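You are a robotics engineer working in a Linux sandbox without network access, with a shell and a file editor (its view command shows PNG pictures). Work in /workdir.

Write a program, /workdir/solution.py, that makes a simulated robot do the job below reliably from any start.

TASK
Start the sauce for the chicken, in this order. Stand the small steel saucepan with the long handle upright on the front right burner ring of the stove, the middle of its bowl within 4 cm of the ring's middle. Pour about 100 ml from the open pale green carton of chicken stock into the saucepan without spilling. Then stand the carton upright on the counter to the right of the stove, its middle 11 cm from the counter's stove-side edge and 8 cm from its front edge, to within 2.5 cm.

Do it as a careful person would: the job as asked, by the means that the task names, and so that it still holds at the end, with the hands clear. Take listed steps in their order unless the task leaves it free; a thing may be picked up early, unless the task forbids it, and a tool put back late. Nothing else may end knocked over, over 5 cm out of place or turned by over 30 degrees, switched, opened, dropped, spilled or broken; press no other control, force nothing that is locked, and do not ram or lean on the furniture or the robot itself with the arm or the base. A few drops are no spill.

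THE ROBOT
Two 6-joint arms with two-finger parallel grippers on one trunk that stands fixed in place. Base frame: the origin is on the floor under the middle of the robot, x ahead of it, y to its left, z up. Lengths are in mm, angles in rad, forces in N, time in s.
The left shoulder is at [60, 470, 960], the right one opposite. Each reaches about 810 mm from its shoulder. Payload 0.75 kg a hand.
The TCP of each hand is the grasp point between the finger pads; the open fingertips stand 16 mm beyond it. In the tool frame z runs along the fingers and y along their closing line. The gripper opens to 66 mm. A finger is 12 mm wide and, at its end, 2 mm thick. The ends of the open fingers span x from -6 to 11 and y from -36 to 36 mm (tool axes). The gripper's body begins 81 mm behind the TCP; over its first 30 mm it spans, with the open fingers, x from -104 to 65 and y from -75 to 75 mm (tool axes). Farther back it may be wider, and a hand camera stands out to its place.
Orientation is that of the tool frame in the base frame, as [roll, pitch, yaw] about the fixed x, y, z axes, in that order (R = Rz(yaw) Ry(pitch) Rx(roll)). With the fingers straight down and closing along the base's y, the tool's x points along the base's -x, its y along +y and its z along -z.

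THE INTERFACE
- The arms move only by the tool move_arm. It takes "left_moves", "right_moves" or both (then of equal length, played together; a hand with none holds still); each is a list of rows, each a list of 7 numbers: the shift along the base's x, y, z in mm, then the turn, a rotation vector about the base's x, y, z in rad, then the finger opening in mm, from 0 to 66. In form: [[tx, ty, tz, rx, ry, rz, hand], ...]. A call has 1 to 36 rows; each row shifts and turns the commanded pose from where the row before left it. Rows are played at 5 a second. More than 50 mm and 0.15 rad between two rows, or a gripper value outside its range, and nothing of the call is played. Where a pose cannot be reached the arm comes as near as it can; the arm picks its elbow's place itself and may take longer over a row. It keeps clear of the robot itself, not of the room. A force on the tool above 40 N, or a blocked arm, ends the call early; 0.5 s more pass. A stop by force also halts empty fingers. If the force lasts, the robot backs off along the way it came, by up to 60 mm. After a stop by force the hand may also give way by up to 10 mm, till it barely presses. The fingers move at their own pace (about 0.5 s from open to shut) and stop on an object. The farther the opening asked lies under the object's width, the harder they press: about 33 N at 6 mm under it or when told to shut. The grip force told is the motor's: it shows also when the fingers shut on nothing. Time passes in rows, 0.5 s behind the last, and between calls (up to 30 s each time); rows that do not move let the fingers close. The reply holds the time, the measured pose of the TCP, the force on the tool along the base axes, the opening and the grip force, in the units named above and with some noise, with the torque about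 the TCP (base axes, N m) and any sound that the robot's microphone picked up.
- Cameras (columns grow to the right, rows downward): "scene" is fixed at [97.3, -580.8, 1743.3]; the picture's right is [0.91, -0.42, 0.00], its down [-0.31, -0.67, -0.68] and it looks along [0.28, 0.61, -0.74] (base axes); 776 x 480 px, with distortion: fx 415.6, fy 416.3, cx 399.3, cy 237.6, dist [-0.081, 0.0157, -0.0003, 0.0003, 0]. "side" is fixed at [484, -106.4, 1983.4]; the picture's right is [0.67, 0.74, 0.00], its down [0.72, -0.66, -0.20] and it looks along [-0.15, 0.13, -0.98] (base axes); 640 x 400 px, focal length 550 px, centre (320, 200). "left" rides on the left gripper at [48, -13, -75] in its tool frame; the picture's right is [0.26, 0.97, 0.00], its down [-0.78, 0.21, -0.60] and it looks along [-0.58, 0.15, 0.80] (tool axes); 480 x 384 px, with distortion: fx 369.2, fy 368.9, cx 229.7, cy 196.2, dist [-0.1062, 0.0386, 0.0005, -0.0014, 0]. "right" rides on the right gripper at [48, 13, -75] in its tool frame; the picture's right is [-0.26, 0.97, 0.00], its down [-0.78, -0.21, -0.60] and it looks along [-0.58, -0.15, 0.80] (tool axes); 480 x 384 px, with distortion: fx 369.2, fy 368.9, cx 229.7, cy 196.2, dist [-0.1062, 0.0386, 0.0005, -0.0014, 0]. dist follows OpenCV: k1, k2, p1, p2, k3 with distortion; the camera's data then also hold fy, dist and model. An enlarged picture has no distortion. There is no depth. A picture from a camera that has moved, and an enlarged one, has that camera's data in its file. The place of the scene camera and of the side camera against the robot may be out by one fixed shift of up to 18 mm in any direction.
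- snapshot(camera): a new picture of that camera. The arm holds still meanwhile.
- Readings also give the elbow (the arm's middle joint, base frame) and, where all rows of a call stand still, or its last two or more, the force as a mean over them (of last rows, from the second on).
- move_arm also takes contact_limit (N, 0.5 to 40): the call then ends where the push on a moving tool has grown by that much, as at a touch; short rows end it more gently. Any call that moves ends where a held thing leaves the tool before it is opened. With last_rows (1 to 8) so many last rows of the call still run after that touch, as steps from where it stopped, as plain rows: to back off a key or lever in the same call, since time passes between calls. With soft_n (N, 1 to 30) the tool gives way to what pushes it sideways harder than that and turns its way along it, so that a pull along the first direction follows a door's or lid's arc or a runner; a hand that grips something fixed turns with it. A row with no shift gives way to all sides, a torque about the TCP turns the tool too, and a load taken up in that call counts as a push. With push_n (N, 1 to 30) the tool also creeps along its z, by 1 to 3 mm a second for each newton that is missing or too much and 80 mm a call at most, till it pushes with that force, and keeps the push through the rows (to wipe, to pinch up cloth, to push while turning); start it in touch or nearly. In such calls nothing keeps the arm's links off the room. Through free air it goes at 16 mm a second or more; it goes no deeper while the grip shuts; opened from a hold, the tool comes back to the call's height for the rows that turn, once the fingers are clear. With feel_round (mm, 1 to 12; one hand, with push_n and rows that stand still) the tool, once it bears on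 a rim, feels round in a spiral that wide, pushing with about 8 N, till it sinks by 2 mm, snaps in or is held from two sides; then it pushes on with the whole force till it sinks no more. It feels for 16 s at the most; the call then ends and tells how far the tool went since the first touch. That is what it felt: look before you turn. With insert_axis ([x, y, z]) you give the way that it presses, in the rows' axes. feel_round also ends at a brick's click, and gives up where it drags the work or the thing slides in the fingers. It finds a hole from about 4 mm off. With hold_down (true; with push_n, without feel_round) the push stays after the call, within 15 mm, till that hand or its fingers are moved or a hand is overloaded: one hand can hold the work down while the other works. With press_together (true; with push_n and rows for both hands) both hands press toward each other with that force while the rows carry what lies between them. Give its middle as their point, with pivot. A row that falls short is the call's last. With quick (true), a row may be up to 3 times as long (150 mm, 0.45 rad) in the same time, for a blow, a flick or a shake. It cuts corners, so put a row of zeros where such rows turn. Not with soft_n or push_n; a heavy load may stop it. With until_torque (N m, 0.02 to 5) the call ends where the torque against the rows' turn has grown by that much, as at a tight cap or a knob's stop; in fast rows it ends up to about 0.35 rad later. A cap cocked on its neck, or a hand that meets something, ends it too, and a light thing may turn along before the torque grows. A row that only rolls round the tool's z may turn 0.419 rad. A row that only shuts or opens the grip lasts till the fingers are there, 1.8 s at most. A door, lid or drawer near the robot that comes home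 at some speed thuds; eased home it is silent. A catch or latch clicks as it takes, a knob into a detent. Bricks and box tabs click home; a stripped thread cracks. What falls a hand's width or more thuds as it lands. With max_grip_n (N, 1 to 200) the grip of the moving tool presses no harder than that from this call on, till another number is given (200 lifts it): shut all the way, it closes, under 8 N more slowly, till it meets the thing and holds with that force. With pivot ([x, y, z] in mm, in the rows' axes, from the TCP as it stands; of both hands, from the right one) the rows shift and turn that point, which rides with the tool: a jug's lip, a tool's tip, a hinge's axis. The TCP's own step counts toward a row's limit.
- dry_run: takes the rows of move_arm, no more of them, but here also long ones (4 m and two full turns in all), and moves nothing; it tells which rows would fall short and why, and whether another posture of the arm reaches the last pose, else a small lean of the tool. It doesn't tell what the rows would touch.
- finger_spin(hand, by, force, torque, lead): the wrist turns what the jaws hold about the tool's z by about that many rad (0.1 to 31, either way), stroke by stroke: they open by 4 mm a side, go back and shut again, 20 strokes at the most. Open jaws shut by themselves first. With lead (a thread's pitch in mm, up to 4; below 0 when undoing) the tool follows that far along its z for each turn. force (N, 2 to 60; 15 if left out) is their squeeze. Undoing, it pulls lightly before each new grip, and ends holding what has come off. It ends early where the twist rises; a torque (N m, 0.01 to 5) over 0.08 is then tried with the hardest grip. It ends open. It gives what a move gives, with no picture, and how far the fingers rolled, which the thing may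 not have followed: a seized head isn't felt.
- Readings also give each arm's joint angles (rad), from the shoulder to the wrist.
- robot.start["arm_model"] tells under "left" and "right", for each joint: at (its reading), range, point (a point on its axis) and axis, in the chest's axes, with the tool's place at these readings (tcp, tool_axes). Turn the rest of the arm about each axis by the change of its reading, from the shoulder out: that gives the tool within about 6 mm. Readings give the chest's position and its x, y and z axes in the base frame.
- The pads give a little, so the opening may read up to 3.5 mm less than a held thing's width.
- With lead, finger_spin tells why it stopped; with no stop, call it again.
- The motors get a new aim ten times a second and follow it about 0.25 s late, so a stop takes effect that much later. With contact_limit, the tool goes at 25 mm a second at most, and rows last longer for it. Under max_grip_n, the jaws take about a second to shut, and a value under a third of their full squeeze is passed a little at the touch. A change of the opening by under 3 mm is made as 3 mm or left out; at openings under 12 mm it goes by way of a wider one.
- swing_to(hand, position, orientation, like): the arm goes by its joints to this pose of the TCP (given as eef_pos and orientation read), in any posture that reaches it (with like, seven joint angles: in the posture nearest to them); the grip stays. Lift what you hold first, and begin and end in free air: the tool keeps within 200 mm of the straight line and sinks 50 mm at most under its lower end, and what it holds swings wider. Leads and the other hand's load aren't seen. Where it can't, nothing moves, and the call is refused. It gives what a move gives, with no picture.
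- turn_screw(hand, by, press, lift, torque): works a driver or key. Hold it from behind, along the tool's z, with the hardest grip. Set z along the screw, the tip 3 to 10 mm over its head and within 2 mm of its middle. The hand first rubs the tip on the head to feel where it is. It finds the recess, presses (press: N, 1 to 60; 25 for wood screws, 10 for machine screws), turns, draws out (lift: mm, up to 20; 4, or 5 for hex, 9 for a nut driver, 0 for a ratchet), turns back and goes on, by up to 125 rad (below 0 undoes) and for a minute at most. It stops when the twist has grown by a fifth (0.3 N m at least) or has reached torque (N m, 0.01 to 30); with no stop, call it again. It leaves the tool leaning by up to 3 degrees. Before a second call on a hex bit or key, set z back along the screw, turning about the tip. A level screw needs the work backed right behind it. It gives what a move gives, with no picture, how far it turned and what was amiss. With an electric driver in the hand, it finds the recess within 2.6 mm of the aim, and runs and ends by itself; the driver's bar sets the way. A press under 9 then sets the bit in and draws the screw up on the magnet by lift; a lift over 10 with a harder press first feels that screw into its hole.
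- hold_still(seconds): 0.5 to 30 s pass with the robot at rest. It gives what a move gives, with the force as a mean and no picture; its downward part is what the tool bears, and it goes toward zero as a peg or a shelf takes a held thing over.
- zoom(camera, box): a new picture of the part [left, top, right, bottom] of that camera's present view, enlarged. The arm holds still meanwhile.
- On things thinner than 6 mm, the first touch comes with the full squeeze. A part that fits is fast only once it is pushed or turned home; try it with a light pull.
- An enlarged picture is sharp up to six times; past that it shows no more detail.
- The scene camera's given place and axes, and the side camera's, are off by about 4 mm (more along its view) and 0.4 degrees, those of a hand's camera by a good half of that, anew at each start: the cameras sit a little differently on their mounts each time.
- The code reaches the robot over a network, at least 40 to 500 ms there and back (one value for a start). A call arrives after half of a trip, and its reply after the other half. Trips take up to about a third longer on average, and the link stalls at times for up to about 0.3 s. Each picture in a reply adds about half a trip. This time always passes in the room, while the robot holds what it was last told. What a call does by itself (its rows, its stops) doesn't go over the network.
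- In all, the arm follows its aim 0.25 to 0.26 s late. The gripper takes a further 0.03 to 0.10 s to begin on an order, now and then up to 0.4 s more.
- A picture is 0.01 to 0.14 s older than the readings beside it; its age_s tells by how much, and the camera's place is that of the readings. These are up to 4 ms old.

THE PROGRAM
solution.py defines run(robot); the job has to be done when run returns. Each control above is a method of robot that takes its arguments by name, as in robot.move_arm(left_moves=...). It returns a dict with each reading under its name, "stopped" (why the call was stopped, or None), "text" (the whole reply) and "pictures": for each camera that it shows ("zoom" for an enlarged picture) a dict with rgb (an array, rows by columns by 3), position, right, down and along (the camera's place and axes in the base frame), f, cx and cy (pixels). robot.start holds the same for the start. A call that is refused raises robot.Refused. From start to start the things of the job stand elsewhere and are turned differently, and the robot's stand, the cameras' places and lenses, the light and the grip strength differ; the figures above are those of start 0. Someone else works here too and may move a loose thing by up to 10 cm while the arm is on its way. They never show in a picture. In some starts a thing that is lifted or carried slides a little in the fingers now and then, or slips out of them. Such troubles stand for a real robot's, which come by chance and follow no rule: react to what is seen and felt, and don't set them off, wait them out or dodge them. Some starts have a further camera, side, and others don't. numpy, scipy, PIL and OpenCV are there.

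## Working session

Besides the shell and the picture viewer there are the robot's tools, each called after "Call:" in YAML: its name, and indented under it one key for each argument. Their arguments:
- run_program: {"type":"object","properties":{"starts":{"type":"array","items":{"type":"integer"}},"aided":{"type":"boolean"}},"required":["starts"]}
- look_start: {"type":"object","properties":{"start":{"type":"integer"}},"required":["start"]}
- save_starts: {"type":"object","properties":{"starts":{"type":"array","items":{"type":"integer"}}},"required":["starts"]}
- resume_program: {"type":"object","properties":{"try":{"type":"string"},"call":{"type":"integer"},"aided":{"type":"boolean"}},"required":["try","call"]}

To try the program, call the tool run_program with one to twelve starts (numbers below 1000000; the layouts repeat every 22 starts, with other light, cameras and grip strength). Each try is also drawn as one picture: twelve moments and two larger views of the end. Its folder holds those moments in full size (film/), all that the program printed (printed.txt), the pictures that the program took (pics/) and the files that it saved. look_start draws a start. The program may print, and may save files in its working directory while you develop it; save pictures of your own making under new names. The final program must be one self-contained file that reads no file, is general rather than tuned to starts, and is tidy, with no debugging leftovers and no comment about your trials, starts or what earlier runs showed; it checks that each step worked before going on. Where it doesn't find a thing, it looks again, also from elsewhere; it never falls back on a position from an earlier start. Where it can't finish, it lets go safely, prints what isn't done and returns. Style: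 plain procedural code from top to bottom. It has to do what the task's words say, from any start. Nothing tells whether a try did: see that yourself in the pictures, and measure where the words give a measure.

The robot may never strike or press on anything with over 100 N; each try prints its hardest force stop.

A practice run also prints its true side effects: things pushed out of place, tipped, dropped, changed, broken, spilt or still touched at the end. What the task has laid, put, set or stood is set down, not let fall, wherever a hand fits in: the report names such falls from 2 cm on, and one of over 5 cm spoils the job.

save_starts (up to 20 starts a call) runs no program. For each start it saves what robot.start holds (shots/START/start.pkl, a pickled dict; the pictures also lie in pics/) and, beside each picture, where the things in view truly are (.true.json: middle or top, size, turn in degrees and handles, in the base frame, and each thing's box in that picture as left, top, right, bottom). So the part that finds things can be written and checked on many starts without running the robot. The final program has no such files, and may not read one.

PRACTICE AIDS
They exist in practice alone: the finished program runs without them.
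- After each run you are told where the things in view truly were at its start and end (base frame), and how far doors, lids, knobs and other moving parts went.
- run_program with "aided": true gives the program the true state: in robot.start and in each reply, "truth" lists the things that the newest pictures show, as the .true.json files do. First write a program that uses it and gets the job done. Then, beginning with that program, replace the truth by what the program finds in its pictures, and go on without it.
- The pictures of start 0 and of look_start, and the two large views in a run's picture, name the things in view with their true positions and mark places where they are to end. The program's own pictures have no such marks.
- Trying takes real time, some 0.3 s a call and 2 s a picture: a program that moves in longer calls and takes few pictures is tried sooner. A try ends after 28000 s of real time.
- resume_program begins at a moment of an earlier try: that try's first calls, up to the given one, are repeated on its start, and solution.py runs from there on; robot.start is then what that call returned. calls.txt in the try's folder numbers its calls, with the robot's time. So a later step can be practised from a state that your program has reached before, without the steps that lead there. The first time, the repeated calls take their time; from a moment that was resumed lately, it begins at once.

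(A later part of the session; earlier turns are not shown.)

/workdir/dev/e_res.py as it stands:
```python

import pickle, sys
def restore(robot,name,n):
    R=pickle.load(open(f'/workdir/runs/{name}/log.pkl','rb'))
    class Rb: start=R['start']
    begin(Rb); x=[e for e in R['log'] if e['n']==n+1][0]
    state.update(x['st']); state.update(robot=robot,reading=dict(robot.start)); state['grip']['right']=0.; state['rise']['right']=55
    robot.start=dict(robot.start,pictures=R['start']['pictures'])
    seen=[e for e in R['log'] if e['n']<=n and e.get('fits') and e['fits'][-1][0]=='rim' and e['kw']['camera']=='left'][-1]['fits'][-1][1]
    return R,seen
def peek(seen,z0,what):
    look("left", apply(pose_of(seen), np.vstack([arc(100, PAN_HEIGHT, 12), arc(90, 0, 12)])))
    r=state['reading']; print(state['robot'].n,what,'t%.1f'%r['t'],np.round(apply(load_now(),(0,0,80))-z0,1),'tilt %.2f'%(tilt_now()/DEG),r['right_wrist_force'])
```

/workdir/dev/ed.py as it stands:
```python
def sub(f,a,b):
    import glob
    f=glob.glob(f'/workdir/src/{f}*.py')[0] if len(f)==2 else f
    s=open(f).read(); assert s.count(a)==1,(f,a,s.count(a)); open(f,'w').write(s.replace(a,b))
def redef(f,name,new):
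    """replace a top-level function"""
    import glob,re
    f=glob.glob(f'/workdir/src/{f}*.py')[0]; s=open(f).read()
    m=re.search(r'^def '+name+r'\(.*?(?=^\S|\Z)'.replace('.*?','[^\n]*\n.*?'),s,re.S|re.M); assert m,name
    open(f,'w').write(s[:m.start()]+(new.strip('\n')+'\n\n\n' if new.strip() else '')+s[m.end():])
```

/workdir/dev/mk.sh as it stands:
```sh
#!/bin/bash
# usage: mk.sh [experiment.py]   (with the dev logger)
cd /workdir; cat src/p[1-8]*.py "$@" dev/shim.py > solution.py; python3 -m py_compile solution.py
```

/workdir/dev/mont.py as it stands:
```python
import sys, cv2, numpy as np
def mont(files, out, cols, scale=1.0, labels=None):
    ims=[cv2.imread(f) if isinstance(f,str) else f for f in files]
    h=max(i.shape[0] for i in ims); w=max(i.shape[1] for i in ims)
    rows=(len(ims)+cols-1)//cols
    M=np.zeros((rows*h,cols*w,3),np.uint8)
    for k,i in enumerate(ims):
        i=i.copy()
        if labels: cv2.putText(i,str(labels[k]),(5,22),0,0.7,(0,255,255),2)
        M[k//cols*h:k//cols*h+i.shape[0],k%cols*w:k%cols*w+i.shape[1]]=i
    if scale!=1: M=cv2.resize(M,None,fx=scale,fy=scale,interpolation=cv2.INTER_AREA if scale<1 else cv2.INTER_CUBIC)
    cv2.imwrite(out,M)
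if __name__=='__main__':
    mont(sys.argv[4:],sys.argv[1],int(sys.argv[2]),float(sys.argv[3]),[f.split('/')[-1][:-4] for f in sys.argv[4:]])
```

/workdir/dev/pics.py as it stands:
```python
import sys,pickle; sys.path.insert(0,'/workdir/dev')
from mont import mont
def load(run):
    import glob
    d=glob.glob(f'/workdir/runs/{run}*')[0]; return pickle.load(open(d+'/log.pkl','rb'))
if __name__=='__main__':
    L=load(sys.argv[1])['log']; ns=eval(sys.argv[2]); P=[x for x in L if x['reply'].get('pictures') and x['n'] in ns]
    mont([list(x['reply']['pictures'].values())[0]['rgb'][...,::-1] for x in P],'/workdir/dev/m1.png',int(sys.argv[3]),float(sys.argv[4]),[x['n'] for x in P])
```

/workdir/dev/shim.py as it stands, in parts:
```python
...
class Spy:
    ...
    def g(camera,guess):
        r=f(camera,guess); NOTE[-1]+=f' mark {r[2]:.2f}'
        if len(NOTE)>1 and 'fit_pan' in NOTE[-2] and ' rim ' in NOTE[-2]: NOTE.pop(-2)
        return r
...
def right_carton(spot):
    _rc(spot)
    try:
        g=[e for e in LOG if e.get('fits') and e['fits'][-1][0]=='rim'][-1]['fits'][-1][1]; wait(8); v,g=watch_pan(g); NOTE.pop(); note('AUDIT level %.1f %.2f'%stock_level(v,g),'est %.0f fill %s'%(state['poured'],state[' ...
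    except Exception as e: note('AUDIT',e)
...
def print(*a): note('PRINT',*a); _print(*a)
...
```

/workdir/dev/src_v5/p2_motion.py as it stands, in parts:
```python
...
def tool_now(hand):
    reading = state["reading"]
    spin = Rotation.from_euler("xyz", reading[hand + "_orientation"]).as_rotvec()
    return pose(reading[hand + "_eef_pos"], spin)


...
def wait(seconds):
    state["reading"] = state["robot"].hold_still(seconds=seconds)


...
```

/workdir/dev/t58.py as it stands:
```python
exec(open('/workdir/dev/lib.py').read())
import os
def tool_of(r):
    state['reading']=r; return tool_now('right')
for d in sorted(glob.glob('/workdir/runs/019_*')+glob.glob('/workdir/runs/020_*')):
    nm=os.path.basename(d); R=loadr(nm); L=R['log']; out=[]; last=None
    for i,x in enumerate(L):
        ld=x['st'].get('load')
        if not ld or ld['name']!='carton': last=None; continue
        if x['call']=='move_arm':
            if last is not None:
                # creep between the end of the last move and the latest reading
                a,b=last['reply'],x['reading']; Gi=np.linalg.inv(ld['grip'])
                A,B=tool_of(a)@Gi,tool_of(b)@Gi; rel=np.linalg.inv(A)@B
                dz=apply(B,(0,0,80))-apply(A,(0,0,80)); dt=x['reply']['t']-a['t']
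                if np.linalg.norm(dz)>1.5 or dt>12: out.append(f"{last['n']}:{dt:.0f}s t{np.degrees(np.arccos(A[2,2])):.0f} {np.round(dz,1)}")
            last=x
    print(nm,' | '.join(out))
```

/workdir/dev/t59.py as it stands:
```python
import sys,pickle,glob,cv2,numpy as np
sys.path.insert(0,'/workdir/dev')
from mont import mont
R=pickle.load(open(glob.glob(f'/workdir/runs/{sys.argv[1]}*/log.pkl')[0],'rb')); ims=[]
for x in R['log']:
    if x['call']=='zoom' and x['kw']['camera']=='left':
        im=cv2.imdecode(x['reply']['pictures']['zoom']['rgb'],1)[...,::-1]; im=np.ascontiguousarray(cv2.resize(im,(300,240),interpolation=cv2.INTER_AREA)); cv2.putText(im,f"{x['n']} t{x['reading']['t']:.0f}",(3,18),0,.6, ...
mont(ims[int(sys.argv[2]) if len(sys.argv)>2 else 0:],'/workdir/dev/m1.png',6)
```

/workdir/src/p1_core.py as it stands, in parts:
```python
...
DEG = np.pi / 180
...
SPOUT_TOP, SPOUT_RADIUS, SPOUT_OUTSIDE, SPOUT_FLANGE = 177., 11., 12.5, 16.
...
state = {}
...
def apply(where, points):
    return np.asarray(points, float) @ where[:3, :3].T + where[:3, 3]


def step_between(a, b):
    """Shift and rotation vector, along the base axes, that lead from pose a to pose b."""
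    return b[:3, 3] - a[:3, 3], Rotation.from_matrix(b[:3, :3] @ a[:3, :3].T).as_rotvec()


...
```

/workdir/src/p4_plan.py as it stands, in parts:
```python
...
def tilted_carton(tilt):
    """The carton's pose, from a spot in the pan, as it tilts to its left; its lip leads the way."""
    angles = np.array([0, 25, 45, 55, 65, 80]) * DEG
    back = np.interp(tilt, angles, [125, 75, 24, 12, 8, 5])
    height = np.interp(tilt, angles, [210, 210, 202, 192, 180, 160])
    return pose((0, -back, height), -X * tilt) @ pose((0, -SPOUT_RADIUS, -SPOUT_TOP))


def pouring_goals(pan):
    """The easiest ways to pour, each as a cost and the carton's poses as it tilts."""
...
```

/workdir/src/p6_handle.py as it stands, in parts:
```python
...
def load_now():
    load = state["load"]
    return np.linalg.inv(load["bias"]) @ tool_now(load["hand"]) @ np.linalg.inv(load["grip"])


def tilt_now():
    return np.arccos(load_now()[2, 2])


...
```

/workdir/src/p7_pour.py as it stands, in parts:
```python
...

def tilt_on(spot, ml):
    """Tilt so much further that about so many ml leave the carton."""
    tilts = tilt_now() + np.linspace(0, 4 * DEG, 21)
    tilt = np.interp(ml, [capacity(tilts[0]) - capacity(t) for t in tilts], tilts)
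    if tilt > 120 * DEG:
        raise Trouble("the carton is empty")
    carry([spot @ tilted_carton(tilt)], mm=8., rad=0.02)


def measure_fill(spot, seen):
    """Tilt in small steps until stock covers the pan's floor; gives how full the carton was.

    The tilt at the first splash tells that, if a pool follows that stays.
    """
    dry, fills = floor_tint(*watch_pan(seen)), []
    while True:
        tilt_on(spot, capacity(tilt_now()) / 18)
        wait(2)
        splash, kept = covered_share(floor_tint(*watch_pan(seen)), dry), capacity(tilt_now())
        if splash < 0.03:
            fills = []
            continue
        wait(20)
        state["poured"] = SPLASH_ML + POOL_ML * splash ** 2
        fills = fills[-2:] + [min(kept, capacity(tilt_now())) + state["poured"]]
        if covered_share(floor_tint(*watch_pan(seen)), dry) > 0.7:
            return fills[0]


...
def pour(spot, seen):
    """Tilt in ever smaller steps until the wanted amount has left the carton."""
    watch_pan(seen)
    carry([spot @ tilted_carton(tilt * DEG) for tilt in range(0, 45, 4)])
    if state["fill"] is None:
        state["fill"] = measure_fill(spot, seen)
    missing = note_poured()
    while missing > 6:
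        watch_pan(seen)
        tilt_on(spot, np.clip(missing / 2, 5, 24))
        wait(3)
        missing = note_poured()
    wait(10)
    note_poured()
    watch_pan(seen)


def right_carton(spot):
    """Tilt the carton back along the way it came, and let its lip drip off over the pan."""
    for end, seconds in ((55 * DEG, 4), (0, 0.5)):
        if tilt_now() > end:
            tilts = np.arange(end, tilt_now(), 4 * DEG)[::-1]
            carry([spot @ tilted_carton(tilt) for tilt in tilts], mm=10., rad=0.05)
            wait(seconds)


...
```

```bash
cd /workdir && cat runs/021_start85/printed.txt; sed -n 1,200p runs/020_start85/notes.txt | grep -v "fit_\|line_up" | cut -c1-200 | head -80
```

```text
1 start t316.5 [0. 0. 0.] tilt 89.80 [-4.6, -9.8, -7.4]
3 hold t319.4 [-0.5  0.   1.5] tilt 89.62 [-2.4, -5.3, -6.4]
5 hold t322.1 [-0.3  0.1  2.5] tilt 89.56 [-1.2, -2.1, -6.4]
7 hold t324.9 [-0.5  0.1  3.4] tilt 89.47 [0.8, -0.4, -6.2]
9 hold t327.6 [-0.3  0.1  4.2] tilt 89.36 [0.6, 1.0, -4.6]
11 hold t330.4 [-0.2  0.3  4.9] tilt 89.34 [1.0, 1.9, -3.6]
13 hold t333.1 [-0.3  0.2  5.4] tilt 89.34 [1.1, 2.6, -3.1]
15 hold t335.8 [-0.4 -0.1  5.8] tilt 89.34 [1.7, 2.3, -4.2]
17 hold t338.6 [-0.5 -0.1  6.1] tilt 89.24 [1.8, 3.0, -3.7]
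20 zero row t341.1 [-0.6 -0.2  6.5] tilt 89.22 [1.7, 2.7, -3.1]
23 1 mm t343.6 [-0.6 -0.2  6.8] tilt 89.22 [1.5, 3.2, -4.4]
26 2 mm t346.1 [-0.7 -0.2  6.9] tilt 89.16 [1.6, 1.1, -2.6]
29 3 mm t348.6 [-0.9 -0.5  4.5] tilt 89.00 [7.0, 13.2, 0.1]
32 4 mm t351.1 [-1.1 -0.5  4.2] tilt 88.73 [5.6, 9.6, -0.2]
35 4 mm t353.7 [-1.5 -0.8  1.1] tilt 88.62 [5.5, 9.2, 1.1]
0    calibrate_right_camera right finger at [-3.9 -1.6  5.1] -0.0 [-0.2  0.1  0. ] sh 0.74
8    take_bearings right ring err [-4.2  5.6 -0.3] -0.0 [1.7 1.9 0.2] sh 0.88
12    take_bearings right ring err [ 1.4 -2.4 -0.4] -0.0 [ 2.7  1.1 -0.6] sh 0.84
15 STOVE [508.6 101.6] [510. 100.]
17 FOUND pan [  9.9 214. ] -85 true [ 11.1 220.8]
19 FOUND carton [ -46.8 -227.7] 87 true [ -48. -231.]
19 TAKE pan left cost 1.5 [ 0.5  0.2 -0.8] [127.5   1.1 177.4] [ 0.5  0.2 -0.8] to yaw -170
36   held [127.1   1.7  70.4] 9.8 bias [4.9 1.9]
53   down from [ 0.1 -0.4 26.4] to [ -6.5 -13.1   0.1] tilt 1.2
60 FOUND pan [ 9.4 -5.4] -171 true [13.  -4.9]
62 FOUND carton [ -47.1 -228. ] 87 true [ -48. -231.]
62 TAKE carton right cost 5.0 [ 0.4  0.  -0.9] [-40.  30. 217.] [ 0.4  0.  -0.9] to yaw 15
74   held [ 10.4   1.2 137. ] 56.6 bias [ 0.6 -5.5]
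101   down from [-100.2 -262.3   26.7] to [-100.7 -264.3    0.6] tilt 0.8
108 FOUND pan [ 9.4 -5.5] -171 true [13.  -4.9]
114 FOUND carton [-103.3 -260.3] 16 true [-105. -263.]
117    look_into_pan left rim err [-1.3 13.6 12.9] 0.2 [ 2.7  0.9 -0.3] sh 0.90
117 TAKE carton right cost 3.1 [ 1.   0.  -0.3] [-40.  30. 217.] [ 0.6  0.  -0.8] to yaw 12
142   held [-13.4   0.3  99.6] 56.6 bias [ 2.4 -6.8]
161    watch_pan left rim err [-1.5 13.2 13.4] 0.2 [ 2.5  0.9 -0.3] sh 0.91
174    t234 tilt 44.06 cap 783 cov 0.00 lvl 6.6 0.26 rim 0.97 prev 0 lip [ -3.8 -38.7 202.4]
250    t319 tilt 89.62 cap 303 cov 0.03 lvl 5.4 0.21 rim 0.96 prev 0 lip [ -8.1 -17.3 161. ]
252    t340 tilt 89.27 cap 311 cov 0.46 lvl 6.0 0.21 rim 0.97 prev 11 lip [ -8.6 -17.5 166.7]
256    t345 tilt 89.40 cap 308 cov 0.94 lvl 6.6 0.31 rim 0.93 prev 11 lip [ -8.7 -17.6 165.1]
258    t366 tilt 89.74 cap 300 cov 0.86 lvl 6.4 0.28 rim 0.96 prev 50 lip [ -9.4 -17.6 162.5]
259    tilt 89.74 gone 14 step 24
263    tilt 90.72 gone 35 step 24
267    tilt 91.48 gone 50 step 24
271    tilt 92.33 gone 68 step 16
275    tilt 92.95 gone 80 step 10
280    watch_pan left rim err [-1.4 13.1 13.4] 0.2 [ 2.5  0.9 -0.3] sh 0.96
308 AUDIT level 8.2 0.55 est 98 fill 314.2567783006913
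322   SLID 4.8 at tilt 0
339   down from [ -81.5 -313.    24.9] to [ -77.3 -311.5    0.7] tilt 1.3
349 FOUND pan [ 9.3 -5.7] -171 true [13.  -4.9]
355 FOUND carton [ -79.2 -311.4] 0 true [ -80. -315.]
355 PRINT Done: about 98 ml are in the pan.
```

```bash
cd /workdir && export OMP_NUM_THREADS=1 && cat dev/lib.py && timeout 500 python3 dev/t58.py | cut -c1-420
```

```text
import sys,time,pickle,glob; sys.path.insert(0,'/workdir/dev')
exec(''.join(open(f).read() for f in sorted(glob.glob('/workdir/src/p[1-8]*.py'))))
from pics import load
from mont import mont
from geo import shot
np.set_printoptions(precision=2, suppress=True, linewidth=200)
def pic_of(x):
    p=list(x['reply']['pictures'].values())[0]
    return p if p['rgb'].ndim==3 else dict(p,rgb=cv2.imdecode(p['rgb'],1))
def view_of(run,x):
    """rebuild a view from a log entry"""
    class R: start=run['start']
    begin(R); state['reading']=x['reading']
    for k in ('correction','stove','pan','carton'):
        if k in x['st']: state[k]=x['st'][k]
    return as_view(x['kw']['camera'],pic_of(x))
def overlay(view,curves,eye=None,s=2,col=(0,255,0),im=None):
    if im is None: im=cv2.resize(view['rgb'][...,::-1],None,fx=s,fy=s,interpolation=cv2.INTER_CUBIC)
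    for c in curves:
        for p in (project(view,c,eye)+.5)*s-.5:
            if np.abs(p).max()<5000: cv2.circle(im,tuple(np.int32(p*16)),16,col,-1,cv2.LINE_AA,4)
    return im
def over(view,guess,curves,s=2,col=(0,255,0),im=None):
    if im is None: im=cv2.resize(view['rgb'][...,::-1],None,fx=s,fy=s,interpolation=cv2.INTER_CUBIC)
    for c in curves:
        for p in (drawn(view,guess,c)[0]+.5)*s-.5:
            if np.abs(p).max()<5000: cv2.circle(im,tuple(np.int32(p*16)),18,col,-1,cv2.LINE_AA,4)
    return im
def entry(R,n): return [x for x in R['log'] if x['n']==n][0]
def plot(series,w=600,h=480,xstep=2,title=''):
    im=np.full((h,w,3),255,np.uint8); X_=np.concatenate([s[0] for s in series]); Y_=np.concatenate([s[1] for s in series])
    x0,x1,y0,y1=X_.min(),X_.max(),np.nanmin(Y_),np.nanmax(Y_); fx=lambda x:40+(x-x0)/(x1-x0)*(w-50); fy=lambda y:h-25-(y-y0)/(y1-y0+1e-9)*(h-40)
    for x in np.arange(np.ceil(x0/xstep)*xstep,x1,xstep): cv2.line(im,(int(fx(x)),0),(int(fx(x)),h-20),(220,220,220)); cv2.putText(im,f'{x:g}',(int(fx(x))-8,h-5),0,.4,(0,0,0))
    for y in np.linspace(y0,y1,6): cv2.putText(im,f'{y:.3g}',(0,int(fy(y))+4),0,.4,(0,0,0))
    cols=[(200,0,0),(0,140,0),(0,0,220),(0,140,200),(160,0,160),(130,130,0),(0,0,0),(120,120,120)]
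    for i,s in enumerate(series):
        cv2.polylines(im,[np.int32(np.c_[fx(np.asarray(s[0])),fy(np.nan_to_num(s[1]))]*16)],False,cols[i%8],1,cv2.LINE_AA,4); cv2.putText(im,str(s[2]),(w-130,14+13*i),0,.4,cols[i%8])
    cv2.putText(im,title,(45,14),0,.5,(0,0,0)); return im
def loadr(name): return pickle.load(open(glob.glob(f'/workdir/runs/{name}*/log.pkl')[0],'rb'))
OUT=dict(ring=ring_outline,rim=rim_outline,pan=pan_outline,carton=carton_outline)
def fitpic(R,n,s=1,k=-1):
    x=entry(R,n); v=view_of(R,x)
    if not x.get('fits'): im=cv2.resize(v['rgb'][...,::-1],None,fx=s,fy=s); txt=f'{n}'
    else:
        o,g,sh,e=x['fits'][k]; im=over(v,g,OUT[o](eye_in(v,g)[:3,3]),s=s); txt=f'{n} {o} {sh:.2f}'
    im=np.ascontiguousarray(im); cv2.putText(im,txt,(3,16),0,.6,(0,0,255),2); return im
def fitpics(name,ns,cols=4,h=384):
    R=loadr(name); ims=[fitpic(R,n) for n in ns]; return [cv2.resize(i,(480,384)) if i.shape[0]!=384 else i for i in ims]
def moves(name,a,b):
    for x in loadr(name)['log']:
        if x['call']=='move_arm' and a<=x['n']<=b:
            h='left' if 'left_moves' in x['kw'] else 'right'; r=np.array(x['kw'][h+'_moves']); y=x['reply']
            print(x['n'],x['tag'],h[0],len(r),r[:,:3].sum(0).round(1),(np.array(y[h+'_eef_pos'])-x['reading'][h+'_eef_pos']).round(1),y[h+'_eef_pos'],np.round(y[h+'_wrist_force']),y[h+'_gripper_width'])
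019_start46 297:26s t93 [-0.4 -0.  -1.5] | 316:16s t97 [-0.6  0.4  4.8]
019_start49 262:6s t67 [-0.1 -0.3 -1.8] | 330:6s t92 [0.2 1.  1.3] | 334:28s t92 [0.6 0.4 0.4] | 340:28s t92 [-0.5 -0.3 -2.1] | 346:29s t94 [ 0.3 -1.  -0.7] | 353:7s t95 [0.2 0.1 1.6] | 357:7s t96 [-0.1  0.2  1.8] | 369:17s t96 [ 0.3 -0.5 -0.9] | 383:8s t55 [-0.1  0.5  2.7] | 398:14s t0 [-1.2 -0.9  0.1]
019_start55 257:5s t77 [ 0.2  0.7 -1.4] | 313:26s t91 [-1.  -0.4 -0.8] | 319:27s t93 [0.6 0.3 3.3] | 342:16s t96 [-0.7  1.   0.7] | 371:13s t0 [-0.5 -1.4  1.1]
019_start57 226:5s t75 [-0.1  0.3 -2.1] | 238:5s t80 [ 0.2  0.1 -1.7] | 274:26s t90 [-0.4  2.3  2.1] | 280:27s t90 [ 0.6 -1.2 -2.2] | 295:16s t94 [-0.2 -0.2 -0.1] | 307:6s t55 [ 0.5 -0.   3.3] | 322:13s t0 [-1.3 -1.5  0.8]
019_start62 203:5s t64 [-0.3 -0.2 -2.7] | 207:5s t67 [-0.   0.2 -1.6] | 211:4s t72 [-0.6  0.9 -2.4] | 271:26s t90 [ 0.5  1.6 -6.4] | 277:27s t92 [ 0.1  1.  -4.7] | 288:5s t95 [-0.3 -0.1  1.9] | 292:16s t95 [-0.  -0.4  3.7] | 304:6s t55 [ 0.2 -0.4  2.1] | 319:12s t0 [-0.2 -1.1  2.5]
019_start63 227:4s t86 [0.1 0.2 2. ] | 259:27s t93 [ 0.5 -0.3 -0.5] | 282:16s t97 [ 0.2  0.4 -0.1] | 311:12s t0 [-0.1 -1.1  1.6]
019_start64 274:26s t89 [-0.3 -0.7  3.3] | 280:26s t90 [-0.3 -0.1  1.3] | 286:27s t91 [0.5 0.4 1.1] | 309:16s t94 [ 0.   0.5 -0.6] | 336:13s t0 [-0.4 -1.1  2. ]
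019_start66 242:26s t89 [-0.4  0.3  1.9] | 248:26s t89 [ 0.5  0.  -1.5] | 254:27s t90 [-0.7 -0.   2.7] | 285:16s t93 [ 0.2  0.4 -2.5] | 297:7s t55 [ 0.2 -0.   1.9] | 312:13s t0 [-0.  -0.5  1.6]
019_start67 283:4s t89 [0.1 0.1 1.5] | 287:4s t90 [0.1 0.3 1.5] | 307:25s t93 [-0.5  0.2  1.8] | 313:25s t93 [ 0.3  0.4 -2.3] | 319:26s t94 [ 0.2 -0.   1. ] | 334:16s t96 [0.1 0.4 1.2] | 348:6s t55 [-0.2 -0.5  1.7] | 363:12s t1 [-0.7 -1.1  2.3]
019_start69 223:4s t80 [-0.5 -0.3 -1.5] | 279:26s t94 [0.1 0.1 3. ] | 302:16s t98 [ 0.2  1.2 -0.4] | 331:12s t0 [-0.8 -1.1  0.2]
019_start74 305:6s t81 [-0.1  0.2 -1.6] | 345:6s t91 [ 0.2 -0.6  2.2] | 349:28s t92 [-0.7  0.4  4.1] | 355:29s t92 [-0.7  0.2 -1.8] | 370:7s t96 [-0.1 -0.3  1.5] | 374:17s t96 [ 0.3  0.2 -1. ] | 388:8s t54 [-0.2 -0.4  3.3] | 403:15s t0 [-0.4 -1.3  3. ]
019_start76 279:26s t92 [-0.1  0.2  1.9] | 285:27s t92 [ 0.4  0.4 -0.1] | 304:16s t96 [-0.5 -0.4 -0.6] | 333:13s t0 [-0.6 -0.5 -0.7]
020_start46 261:4s t90 [ 0.  -1.2  1.8] | 265:4s t91 [0.1 0.3 1.5] | 281:25s t93 [ 0.3 -1.2  1.8] | 287:25s t94 [0.5 0.9 1.2] | 293:26s t94 [-0.3 -0.  -3.2] | 300:5s t96 [0.  0.4 1.9] | 316:16s t98 [-0.5  0.9 -0.1] | 331:6s t55 [0.4 0.1 3.2] | 346:12s t0 [-0.4 -1.4  0.8]
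020_start49 195:7s t48 [0.6 0.8 1.4] | 271:6s t89 [0.2 0.3 1.6] | 295:28s t94 [0.4 1.6 2.8] | 301:28s t94 [ 0.2  0.2 -1.9] | 307:29s t95 [0.1 0.3 1.5] | 322:18s t98 [0.1 0.6 3.9] | 352:14s t0 [-0.9 -0.8  0.1]
020_start53 246:25s t88 [-0.2  0.7  2.7] | 252:25s t89 [-0.2  0.1 -0.7] | 258:26s t90 [0.4 0.5 2.3] | 281:16s t92 [-0.2  0.2 -0.6] | 309:12s t0 [-0.4 -1.3  1.1]
020_start57 279:26s t90 [-0.  -0.6  5.1] | 285:26s t90 [ 0.1 -0.2  0.4] | 291:26s t91 [-0.1 -0.1 -1. ] | 297:27s t91 [ 0.7 -0.9 -2. ] | 312:5s t94 [-0.3  0.7  1.3] | 316:17s t94 [-0.   0.6 -0. ] | 329:6s t55 [ 0.8 -0.2  3.2] | 344:12s t0 [-1.  -1.2  0.6]
020_start62 268:26s t90 [-0.8  0.8  3.9] | 274:26s t90 [ 0.6 -0.3 -0.7] | 280:26s t91 [-0.1 -0.3  2.7] | 299:17s t94 [-0.1  0.2  2.4] | 312:6s t55 [ 0.  -0.1  3.9] | 327:12s t0 [-0.3 -0.9  2.1]
020_start64 279:26s t89 [-0.7  0.1  5.2] | 285:27s t90 [ 0.3  0.5 -3. ] | 292:6s t92 [-0.1  0.3  1.7] | 308:17s t94 [-0.3 -0.4  0.1] | 321:7s t55 [ 0.1 -0.3  2. ] | 336:13s t0 [ 0.1 -1.3  2.1]
020_start72 274:5s t89 [0.  0.8 3. ] | 298:26s t93 [ 0.3 -0.6 -1.7] | 304:27s t94 [-0.3  0.4  1.2] | 327:17s t98 [0.6 0.3 1.7] | 357:13s t0 [-0.1 -1.2  1.9]
020_start73 242:4s t90 [0.2 0.3 1.6] | 246:26s t90 [-0.7  0.2  0.1] | 252:26s t90 [ 0.1 -0.9  2.1] | 271:6s t93 [ 0.   0.2 -1.6] | 275:17s t94 [ 0.2 -0.1 -1.3] | 303:12s t0 [-0.4 -1.4  1.1]
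020_start74 245:7s t60 [-0.1  0.1 -1.5] | 249:6s t64 [-0.4 -0.2 -1.4] | 257:6s t71 [ 0.1  0.1 -2. ] | 261:6s t75 [-0.4  0.2 -1.4] | 273:6s t80 [-0.3  0.1 -1.5] | 289:6s t85 [-0.3  0.3 -2.5] | 317:6s t92 [-0.4  0.   2.5] | 321:6s t92 [-0.5  0.3  1.6] | 325:6s t92 [-0.1  0.2 -1.6] | 333:6s t93 [-0.1  0.  -1.6] | 337:28s t94 [-0.1  1.2 -1.8] | 343:29s t95 [ 0.7 -0.1 -2.9] | 362:18s t99 [-0.4  0.4 -0.4] | 377:8s t55 [0.2
020_start75 220:5s t77 [-0.5  0.4 -1.4] | 264:5s t90 [ 0.3 -0.3  1.7] | 272:26s t91 [ 0.5 -1.   2.6] | 278:27s t92 [-0.8  0.6  1.2] | 301:17s t95 [-0.1  0.9 -1.4] | 316:7s t55 [ 0.1 -0.3  2.1] | 331:13s t0 [-0.6 -1.3  1.2]
020_start84 270:5s t89 [0.  0.5 1.5] | 282:28s t91 [ 0.4  1.1 -1.1] | 293:6s t93 [-0.3  0.1 -1.7] | 305:18s t95 [ 0.8 -0.5  0.1] | 318:7s t55 [ 0.  -0.2  1.8] | 333:14s t0 [-0.  -1.5  2.3]
020_start85 187:5s t60 [-0.2 -0.2 -3.1] | 235:4s t87 [-0.1 -0.2  1.7] | 247:25s t90 [-0.6 -0.2  6.5] | 253:26s t89 [-0.4  0.1 -2.1] | 276:16s t94 [ 0.3  0.3 -3.1] | 289:6s t54 [ 0.3 -0.5  2.3] | 304:12s t0 [-0.2 -1.1  1.9]
```

```bash
cd /workdir && cp -r src dev/src_v6 && cat > /tmp/ed1.py <<'EOF'
exec(open('/workdir/dev/ed.py').read())
redef('p2','wait','')
sub('p7','''def tilt_on(spot, ml):''','''def hold(seconds):
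    """Let time pass with the carton held still: the aim is lowered as the soft arm creeps up."""
    until, rise = state["reading"]["t"] + seconds - 0.5, 0.8
    while state["reading"]["t"] < until:
        before = tool_now("right")[2, 3]
        play("right", [(-5 * rise * Z, np.zeros(3)), *np.zeros((6, 2, 3))])
        rise = np.clip(tool_now("right")[2, 3] - before, 0, 1.2)


def tilt_on(spot, ml):''')
sub('p7','        wait(2)\n','        hold(2)\n')
sub('p7','        wait(20)\n','        hold(20)\n')
sub('p7','        wait(3)\n','        hold(4)\n')
sub('p7','    wait(10)\n','    hold(10)\n')
sub('p7','((55 * DEG, 4), (0, 0.5))','((55 * DEG, 4), (0, 2))')
sub('p7','            wait(seconds)\n','            hold(seconds)\n')
sub('/workdir/dev/shim.py','wait(8); v,g','hold(2); v,g')
EOF
python3 /tmp/ed1.py && cat > dev/e_b.py <<'EOF'
_play=play
def play(hand,steps):
    r=_play(hand,steps)
    if sys._getframe(1).f_code.co_name=='hold':
        print(state['robot'].n,'t%.1f'%state['reading']['t'],'aim %.1f'%steps[0][0][2],np.round(apply(load_now(),(0,0,80))-state['z0'],1),'tilt %.2f'%(tilt_now()/DEG),state['reading']['right_wrist_force'])
    return r
def run(robot):
    R,seen=restore(robot,'020_start85',247); z0=state['z0']=apply(load_now(),(0,0,80))
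    lip=apply(load_now(),(0,SPOUT_RADIUS,SPOUT_TOP))
    best=None
    spots=[g[1][0]@np.linalg.inv(tilted_carton(0)) for g in pouring_goals(state['pan'])]
    spot=min(spots,key=lambda s:np.linalg.norm(np.array(step_between(s@tilted_carton(tilt_now()),load_now()))*[[1],[200]]))
    print(step_between(spot@tilted_carton(tilt_now()),load_now()))
    peek(seen,z0,'start')
    dry=[x for x in R['log'] if x['n']==174][0]
    for k in range(2):
        hold(10); peek(seen,z0,'hold')
    global carry
    _carry=carry
    def carry(places,**kw):
        if len(places)!=12: _carry(places,**kw)
    pour(spot,seen); carry=_carry
    right_carton(spot)
EOF
bash dev/mk.sh dev/e_res.py dev/e_b.py
```

```text
(no output)
```

Call:
resume_program:
  try: "020_start85"
  call: 247
  aided: true

```text
start 85: the program ran to its end; ended at 476 s after 120 calls; force stops 0; side effects: stock is still touched; picture: runs/022_start85/film.png
truly, at the start (base frame, mm): small saucepan middle [527.0, 237.0, 962.0], turned -86.0 degrees; front right burner top [510.0, 100.0, 912.0], turned -90.0 degrees; stock carton middle [462.0, -131.0, 1002.0], turned -90.0 degrees; kitchen counter middle [706.0, -1200.0, 949.0], turned -90.0 degrees; chicken breast middle [346.0, -514.0, 935.0]; chicken breast middle [342.0, -383.0, 929.0]; baking sheet middle [419.0, -524.0, 932.0], turned -72.0 degrees; chicken breast middle [455.0, -445.0, 935.0]; grinder head middle [573.0, -427.0, 1051.0], turned to 0.0 degrees (shut 0.0, open 360.0); hot water knob middle [579.0, -348.0, 1173.0], turned to 0.0 degrees (shut 0.0, open 90.0); chicken breast middle [406.0, -657.0, 938.0]; chicken breast middle [501.0, -599.0, 936.0]; pepper grinder middle [573.0, -427.0, 975.0], turned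 -38.0 degrees; steel milk jug middle [552.0, -266.0, 998.0], turned -85.0 degrees; carton cap middle [400.0, -50.0, 918.0], turned -90.0 degrees; drip grid middle [567.0, -249.0, 955.0], turned -90.0 degrees
truly, at the end (base frame, mm): small saucepan middle [440.0, 82.0, 962.0], turned -171.0 degrees; front right burner top [510.0, 100.0, 912.0], turned -90.0 degrees; stock carton middle [537.0, -55.0, 1036.0], turned -170.0 degrees; kitchen counter middle [706.0, -1200.0, 949.0], turned -90.0 degrees; coffee button middle [589.0, -149.0, 1132.0], slid to -0.0 (shut 0.0, open 2.0); carton cap middle [400.0, -50.0, 918.0], turned -90.0 degrees; espresso power button middle [589.0, -149.0, 1182.0], slid to -0.0 (shut 0.0, open 2.0); steel milk jug middle [552.0, -266.0, 998.0], turned -85.0 degrees; drip grid middle [567.0, -249.0, 955.0], turned -90.0 degrees; drip tray middle [567.0, -249.0, 934.0], turned -90.0 degrees; wooden spatula middle [714.0, 300.0, 1082.0], turned -90.0 degrees; glass pot lid middle [775.0, 90.0, 1048.0], turned -90.0 degrees; upright spoon rest middle [690.0, 300.0, 999.0], turned -90.0 degrees; steel pot middle [775.0, 90.0, 970.0], turned -70.0 degrees; hot water knob middle [579.0, -348.0, 1173.0], turned to 0.0 degrees (shut 0.0, open 90.0); espresso machine middle [770.0, -249.0, 1086.0], turned -90.0 degrees
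truly, parts that move: grinder head turns from 0 (shut) to 360 (open) degrees: 0 at the start, 0 to 0 on the way, 0 at the end; hot water knob turns from 0 (shut) to 90 (open) degrees: 0 at the start, 0 to 0 on the way, 0 at the end; coffee button slides from 0 (shut) to 2 (open) mm: -0 at the start, -0 to -0 on the way, -0 at the end; espresso power button slides from 0 (shut) to 2 (open) mm: -0 at the start, -0 to -0 on the way, -0 at the end
4.1] tilt 91.01 [-0.4, -0.3, -1.3]
37 t370.4 aim -0.0 [-0.6  0.2 -4.3] tilt 91.01 [-0.6, -1.3, -1.1]
41 t374.3 aim -4.0 [-0.6  0.6  0.3] tilt 91.61 [2.4, 3.1, 0.5]
43 t377.1 aim -4.0 [-0.7  0.7  0.2] tilt 91.46 [-0.9, -4.3, 0.5]
44 t379.1 aim -0.0 [-0.7  0.8 -0.2] tilt 91.46 [-2.3, -4.2, 0.2]
45 t381.1 aim -0.0 [-0.5  0.6 -0.1] tilt 91.57 [-3.1, -3.5, -0.6]
46 t383.1 aim -0.5 [-0.5  0.7 -0.3] tilt 91.57 [-2.3, -4.2, -1.2]
47 t385.1 aim -0.0 [-0.6  0.7 -0.6] tilt 91.57 [-2.3, -3.8, -0.9]
48 t387.0 aim -0.0 [-0.9  0.8 -1.4] tilt 91.57 [1.9, 3.9, 0.5]
49 t389.0 aim -0.0 [-0.8  0.6 -1.8] tilt 91.41 [2.8, 6.3, 1.3]
50 t391.1 aim -0.0 [-0.8  0.5 -2.3] tilt 91.52 [2.5, 5.0, 0.3]
51 t393.1 aim -0.0 [-0.7  0.7 -2.6] tilt 91.63 [2.3, 4.0, -0.8]
52 t395.1 aim -0.0 [-0.6  0.6 -3. ] tilt 91.63 [1.4, 1.8, 0.1]
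56 t399.1 aim -4.0 [-0.7  1.4  0.5] tilt 92.66 [-5.3, -12.2, -1.9]
58 t401.4 aim -4.0 [-0.6  1.1 -0.9] tilt 92.21 [3.6, 6.1, 1.8]
59 t403.4 aim -0.0 [-0.9  1.3 -1.6] tilt 92.32 [3.6, 5.3, 0.9]
60 t405.4 aim -0.0 [-1.   1.3 -2.1] tilt 92.37 [2.7, 3.8, -0.3]
61 t407.4 aim -0.0 [-0.7  1.2 -2.2] tilt 92.48 [1.7, 2.1, 0.4]
62 t409.4 aim -0.0 [-0.7  1.2 -2.7] tilt 92.44 [1.2, 1.1, 0.0]
63 t411.4 aim -0.0 [-0.8  1.  -2.9] tilt 92.55 [1.3, 0.2, -0.4]
64 t413.4 aim -0.0 [-0.8  1.  -3.2] tilt 92.55 [0.9, 0.0, 0.1]
65 t415.3 aim -0.0 [-0.8  1.  -3.4] tilt 92.55 [-0.1, -1.3, -1.3]
66 t417.3 aim -0.0 [-1.   1.1 -3.6] tilt 92.55 [-0.4, -0.6, -0.3]
67 t419.3 aim -0.0 [-1.   1.2 -3.7] tilt 92.66 [-0.5, -0.9, -1.4]
72 t423.3 aim -4.0 [-0.9  1.7  1.5] tilt 94.00 [-2.1, -3.1, -2.1]
73 t425.2 aim -2.0 [-0.9  1.7  1.5] tilt 93.55 [3.0, 2.7, 0.7]
77 t429.0 aim -4.0 [-0.9  2.2  3. ] tilt 94.74 [5.7, 9.9, -0.4]
78 t431.0 aim -2.5 [-0.8  2.2  2.7] tilt 94.69 [-0.3, -1.1, -0.5]
82 t434.4 aim -4.0 [-0.7  2.1  2.9] tilt 95.50 [2.7, 4.7, -0.1]
83 t436.4 aim -0.0 [-0.7  2.   2.8] tilt 95.50 [1.6, 5.2, -1.4]
84 t438.4 aim -4.0 [-0.9  1.8  0.8] tilt 95.12 [5.4, 10.9, 0.5]
85 t440.4 aim -0.0 [-0.8  1.7  0.4] tilt 95.23 [4.5, 8.7, -0.2]
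86 t442.4 aim -0.0 [-0.5  1.5 -0. ] tilt 95.23 [4.0, 7.1, -0.3]
87 t444.4 aim -0.0 [-0.5  1.4 -0.3] tilt 95.29 [2.6, 5.2, -0.1]
88 t446.4 aim -0.0 [-0.5  1.4 -0.5] tilt 95.29 [2.2, 4.5, -2.1]
102 t458.0 aim -4.0 [ -1.5   5.2 -23.7] tilt 53.91 [12.1, 25.4, -1.7]
103 t460.0 aim -0.0 [ -1.5   5.  -23.5] tilt 53.91 [10.4, 21.8, -2.9]
118 t473.6 aim -4.0 [  7.1 -34.1 -58.4] tilt 0.36 [10.4, 16.4, -3.1]
119 t475.6 aim -4.0 [  6.8 -34.7 -59.2] tilt 0.58 [9.3, 14.4, -2.5]
```

```bash
cd /workdir && head -32 runs/022_start85/printed.txt; grep -v "PRINT" runs/022_start85/notes.txt | cut -c1-160; python3 dev/t59.py 022_start85
```

```text
(array([ 0.5, -0.3, -0.6]), array([-0.,  0., -0.]))
1 start t316.5 [0. 0. 0.] tilt 89.80 [-4.6, -9.8, -7.4]
2 t319.0 aim -4.0 [-0.2  0.2  1. ] tilt 89.36 [3.1, 6.2, -3.0]
3 t321.0 aim -5.5 [-0.5  0.1  0.2] tilt 88.91 [7.8, 13.2, -0.8]
4 t323.0 aim -0.0 [-0.6  0.  -0. ] tilt 89.02 [7.3, 10.6, -1.3]
5 t325.0 aim -0.0 [-0.6 -0.1 -0.2] tilt 89.02 [5.2, 10.1, -1.9]
6 t327.0 aim -0.0 [-1.  -0.2 -0.2] tilt 89.13 [4.0, 7.8, -0.4]
7 hold t327.0 [-1.  -0.2 -0.2] tilt 89.13 [4.0, 7.8, -0.4]
8 t329.1 aim -4.0 [-0.8 -0.5 -3.2] tilt 88.94 [2.1, 3.6, -2.0]
9 t331.1 aim -0.0 [-0.9 -0.6 -3.2] tilt 88.94 [2.0, 2.6, -1.5]
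10 t333.1 aim -0.0 [-0.9 -0.6 -3.2] tilt 89.05 [2.3, 1.2, -2.5]
11 t335.1 aim -0.0 [-1.  -0.6 -3.2] tilt 89.05 [1.4, 2.0, -2.7]
12 t337.1 aim -0.0 [-1.1 -0.6 -3.1] tilt 89.05 [1.7, 1.2, -3.1]
13 hold t337.1 [-1.1 -0.6 -3.1] tilt 89.05 [1.7, 1.2, -3.1]
18 t341.7 aim -4.0 [-1.  -0.7 -2. ] tilt 89.62 [6.2, 11.1, -0.6]
22 t345.6 aim -4.0 [-1.   0.2 -1.1] tilt 90.32 [-2.1, -3.9, -2.6]
26 t349.6 aim -4.0 [-0.9  0.2 -0.5] tilt 91.12 [-0.8, -2.0, -1.4]
28 t352.4 aim -4.0 [-0.9  0.2 -1.3] tilt 90.67 [4.6, 7.2, 0.9]
29 t354.4 aim -0.0 [-0.9  0.3 -1.9] tilt 90.76 [1.9, 5.3, 0.5]
30 t356.4 aim -0.0 [-0.9  0.2 -2.4] tilt 90.87 [2.1, 4.0, -0.2]
31 t358.4 aim -0.0 [-1.   0.3 -2.9] tilt 90.87 [0.8, 2.4, -0.6]
32 t360.4 aim -0.0 [-1.   0.3 -3.2] tilt 90.90 [1.8, 0.3, -0.7]
33 t362.4 aim -0.0 [-0.8  0.2 -3.5] tilt 90.90 [1.5, 0.7, -0.3]
34 t364.4 aim -0.0 [-0.8  0.1 -3.8] tilt 90.90 [0.0, -0.5, -0.5]
35 t366.4 aim -0.0 [-0.8  0.1 -3.9] tilt 91.01 [-0.2, 0.9, -0.8]
36 t368.4 aim -0.0 [-0.7  0.2 -4.1] tilt 91.01 [-0.4, -0.3, -1.3]
37 t370.4 aim -0.0 [-0.6  0.2 -4.3] tilt 91.01 [-0.6, -1.3, -1.1]
41 t374.3 aim -4.0 [-0.6  0.6  0.3] tilt 91.61 [2.4, 3.1, 0.5]
43 t377.1 aim -4.0 [-0.7  0.7  0.2] tilt 91.46 [-0.9, -4.3, 0.5]
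44 t379.1 aim -0.0 [-0.7  0.8 -0.2] tilt 91.46 [-2.3, -4.2, 0.2]
45 t381.1 aim -0.0 [-0.5  0.6 -0.1] tilt 91.57 [-3.1, -3.5, -0.6]
46 t383.1 aim -0.5 [-0.5  0.7 -0.3] tilt 91.57 [-2.3, -4.2, -1.2]
14    watch_pan left rim err [-1.3 13.3 13.6] 0.2 [ 2.5  0.9 -0.3] sh 0.96
15    t337 tilt 89.05 cap 317 cov 0.00 lvl 5.4 0.03 rim 0.96 prev 0 lip [ -9.  -17.9 157.5]
19    t342 tilt 89.62 cap 303 cov 0.00 lvl 21.8 0.02 rim 0.96 prev 0 lip [ -8.9 -18.1 157.7]
23    t346 tilt 90.32 cap 287 cov 0.00 lvl 24.2 0.02 rim 0.96 prev 0 lip [ -9.3 -17.4 157.3]
27    t350 tilt 91.12 cap 271 cov 0.14 lvl 23.0 0.03 rim 0.95 prev 0 lip [ -9.2 -17.6 156.6]
38    t370 tilt 91.01 cap 273 cov 0.21 lvl 23.4 0.02 rim 0.96 prev 12 lip [ -8.9 -17.6 153. ]
42    t374 tilt 91.61 cap 261 cov 0.45 lvl 5.4 0.03 rim 0.96 prev 12 lip [ -8.6 -17.3 156.6]
53    t395 tilt 91.63 cap 261 cov 0.65 lvl 5.4 0.15 rim 0.94 prev 20 lip [ -8.6 -17.3 153.3]
57    t399 tilt 92.66 cap 240 cov 0.81 lvl 5.4 0.41 rim 0.96 prev 20 lip [ -8.6 -16.7 155. ]
68    t419 tilt 92.66 cap 240 cov 0.95 lvl 5.4 0.36 rim 0.93 prev 40 lip [ -8.9 -16.9 150.8]
69    tilt 92.66 gone 43 step 24
74    tilt 93.55 gone 61 step 19
79    tilt 94.69 gone 85 step 8
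89    watch_pan left rim err [-1.3 13.2 13.9] 0.2 [ 2.4  0.9 -0.3] sh 0.93
120 AUDIT level 11.2 0.19 est 102 fill 283.0713147912146
```

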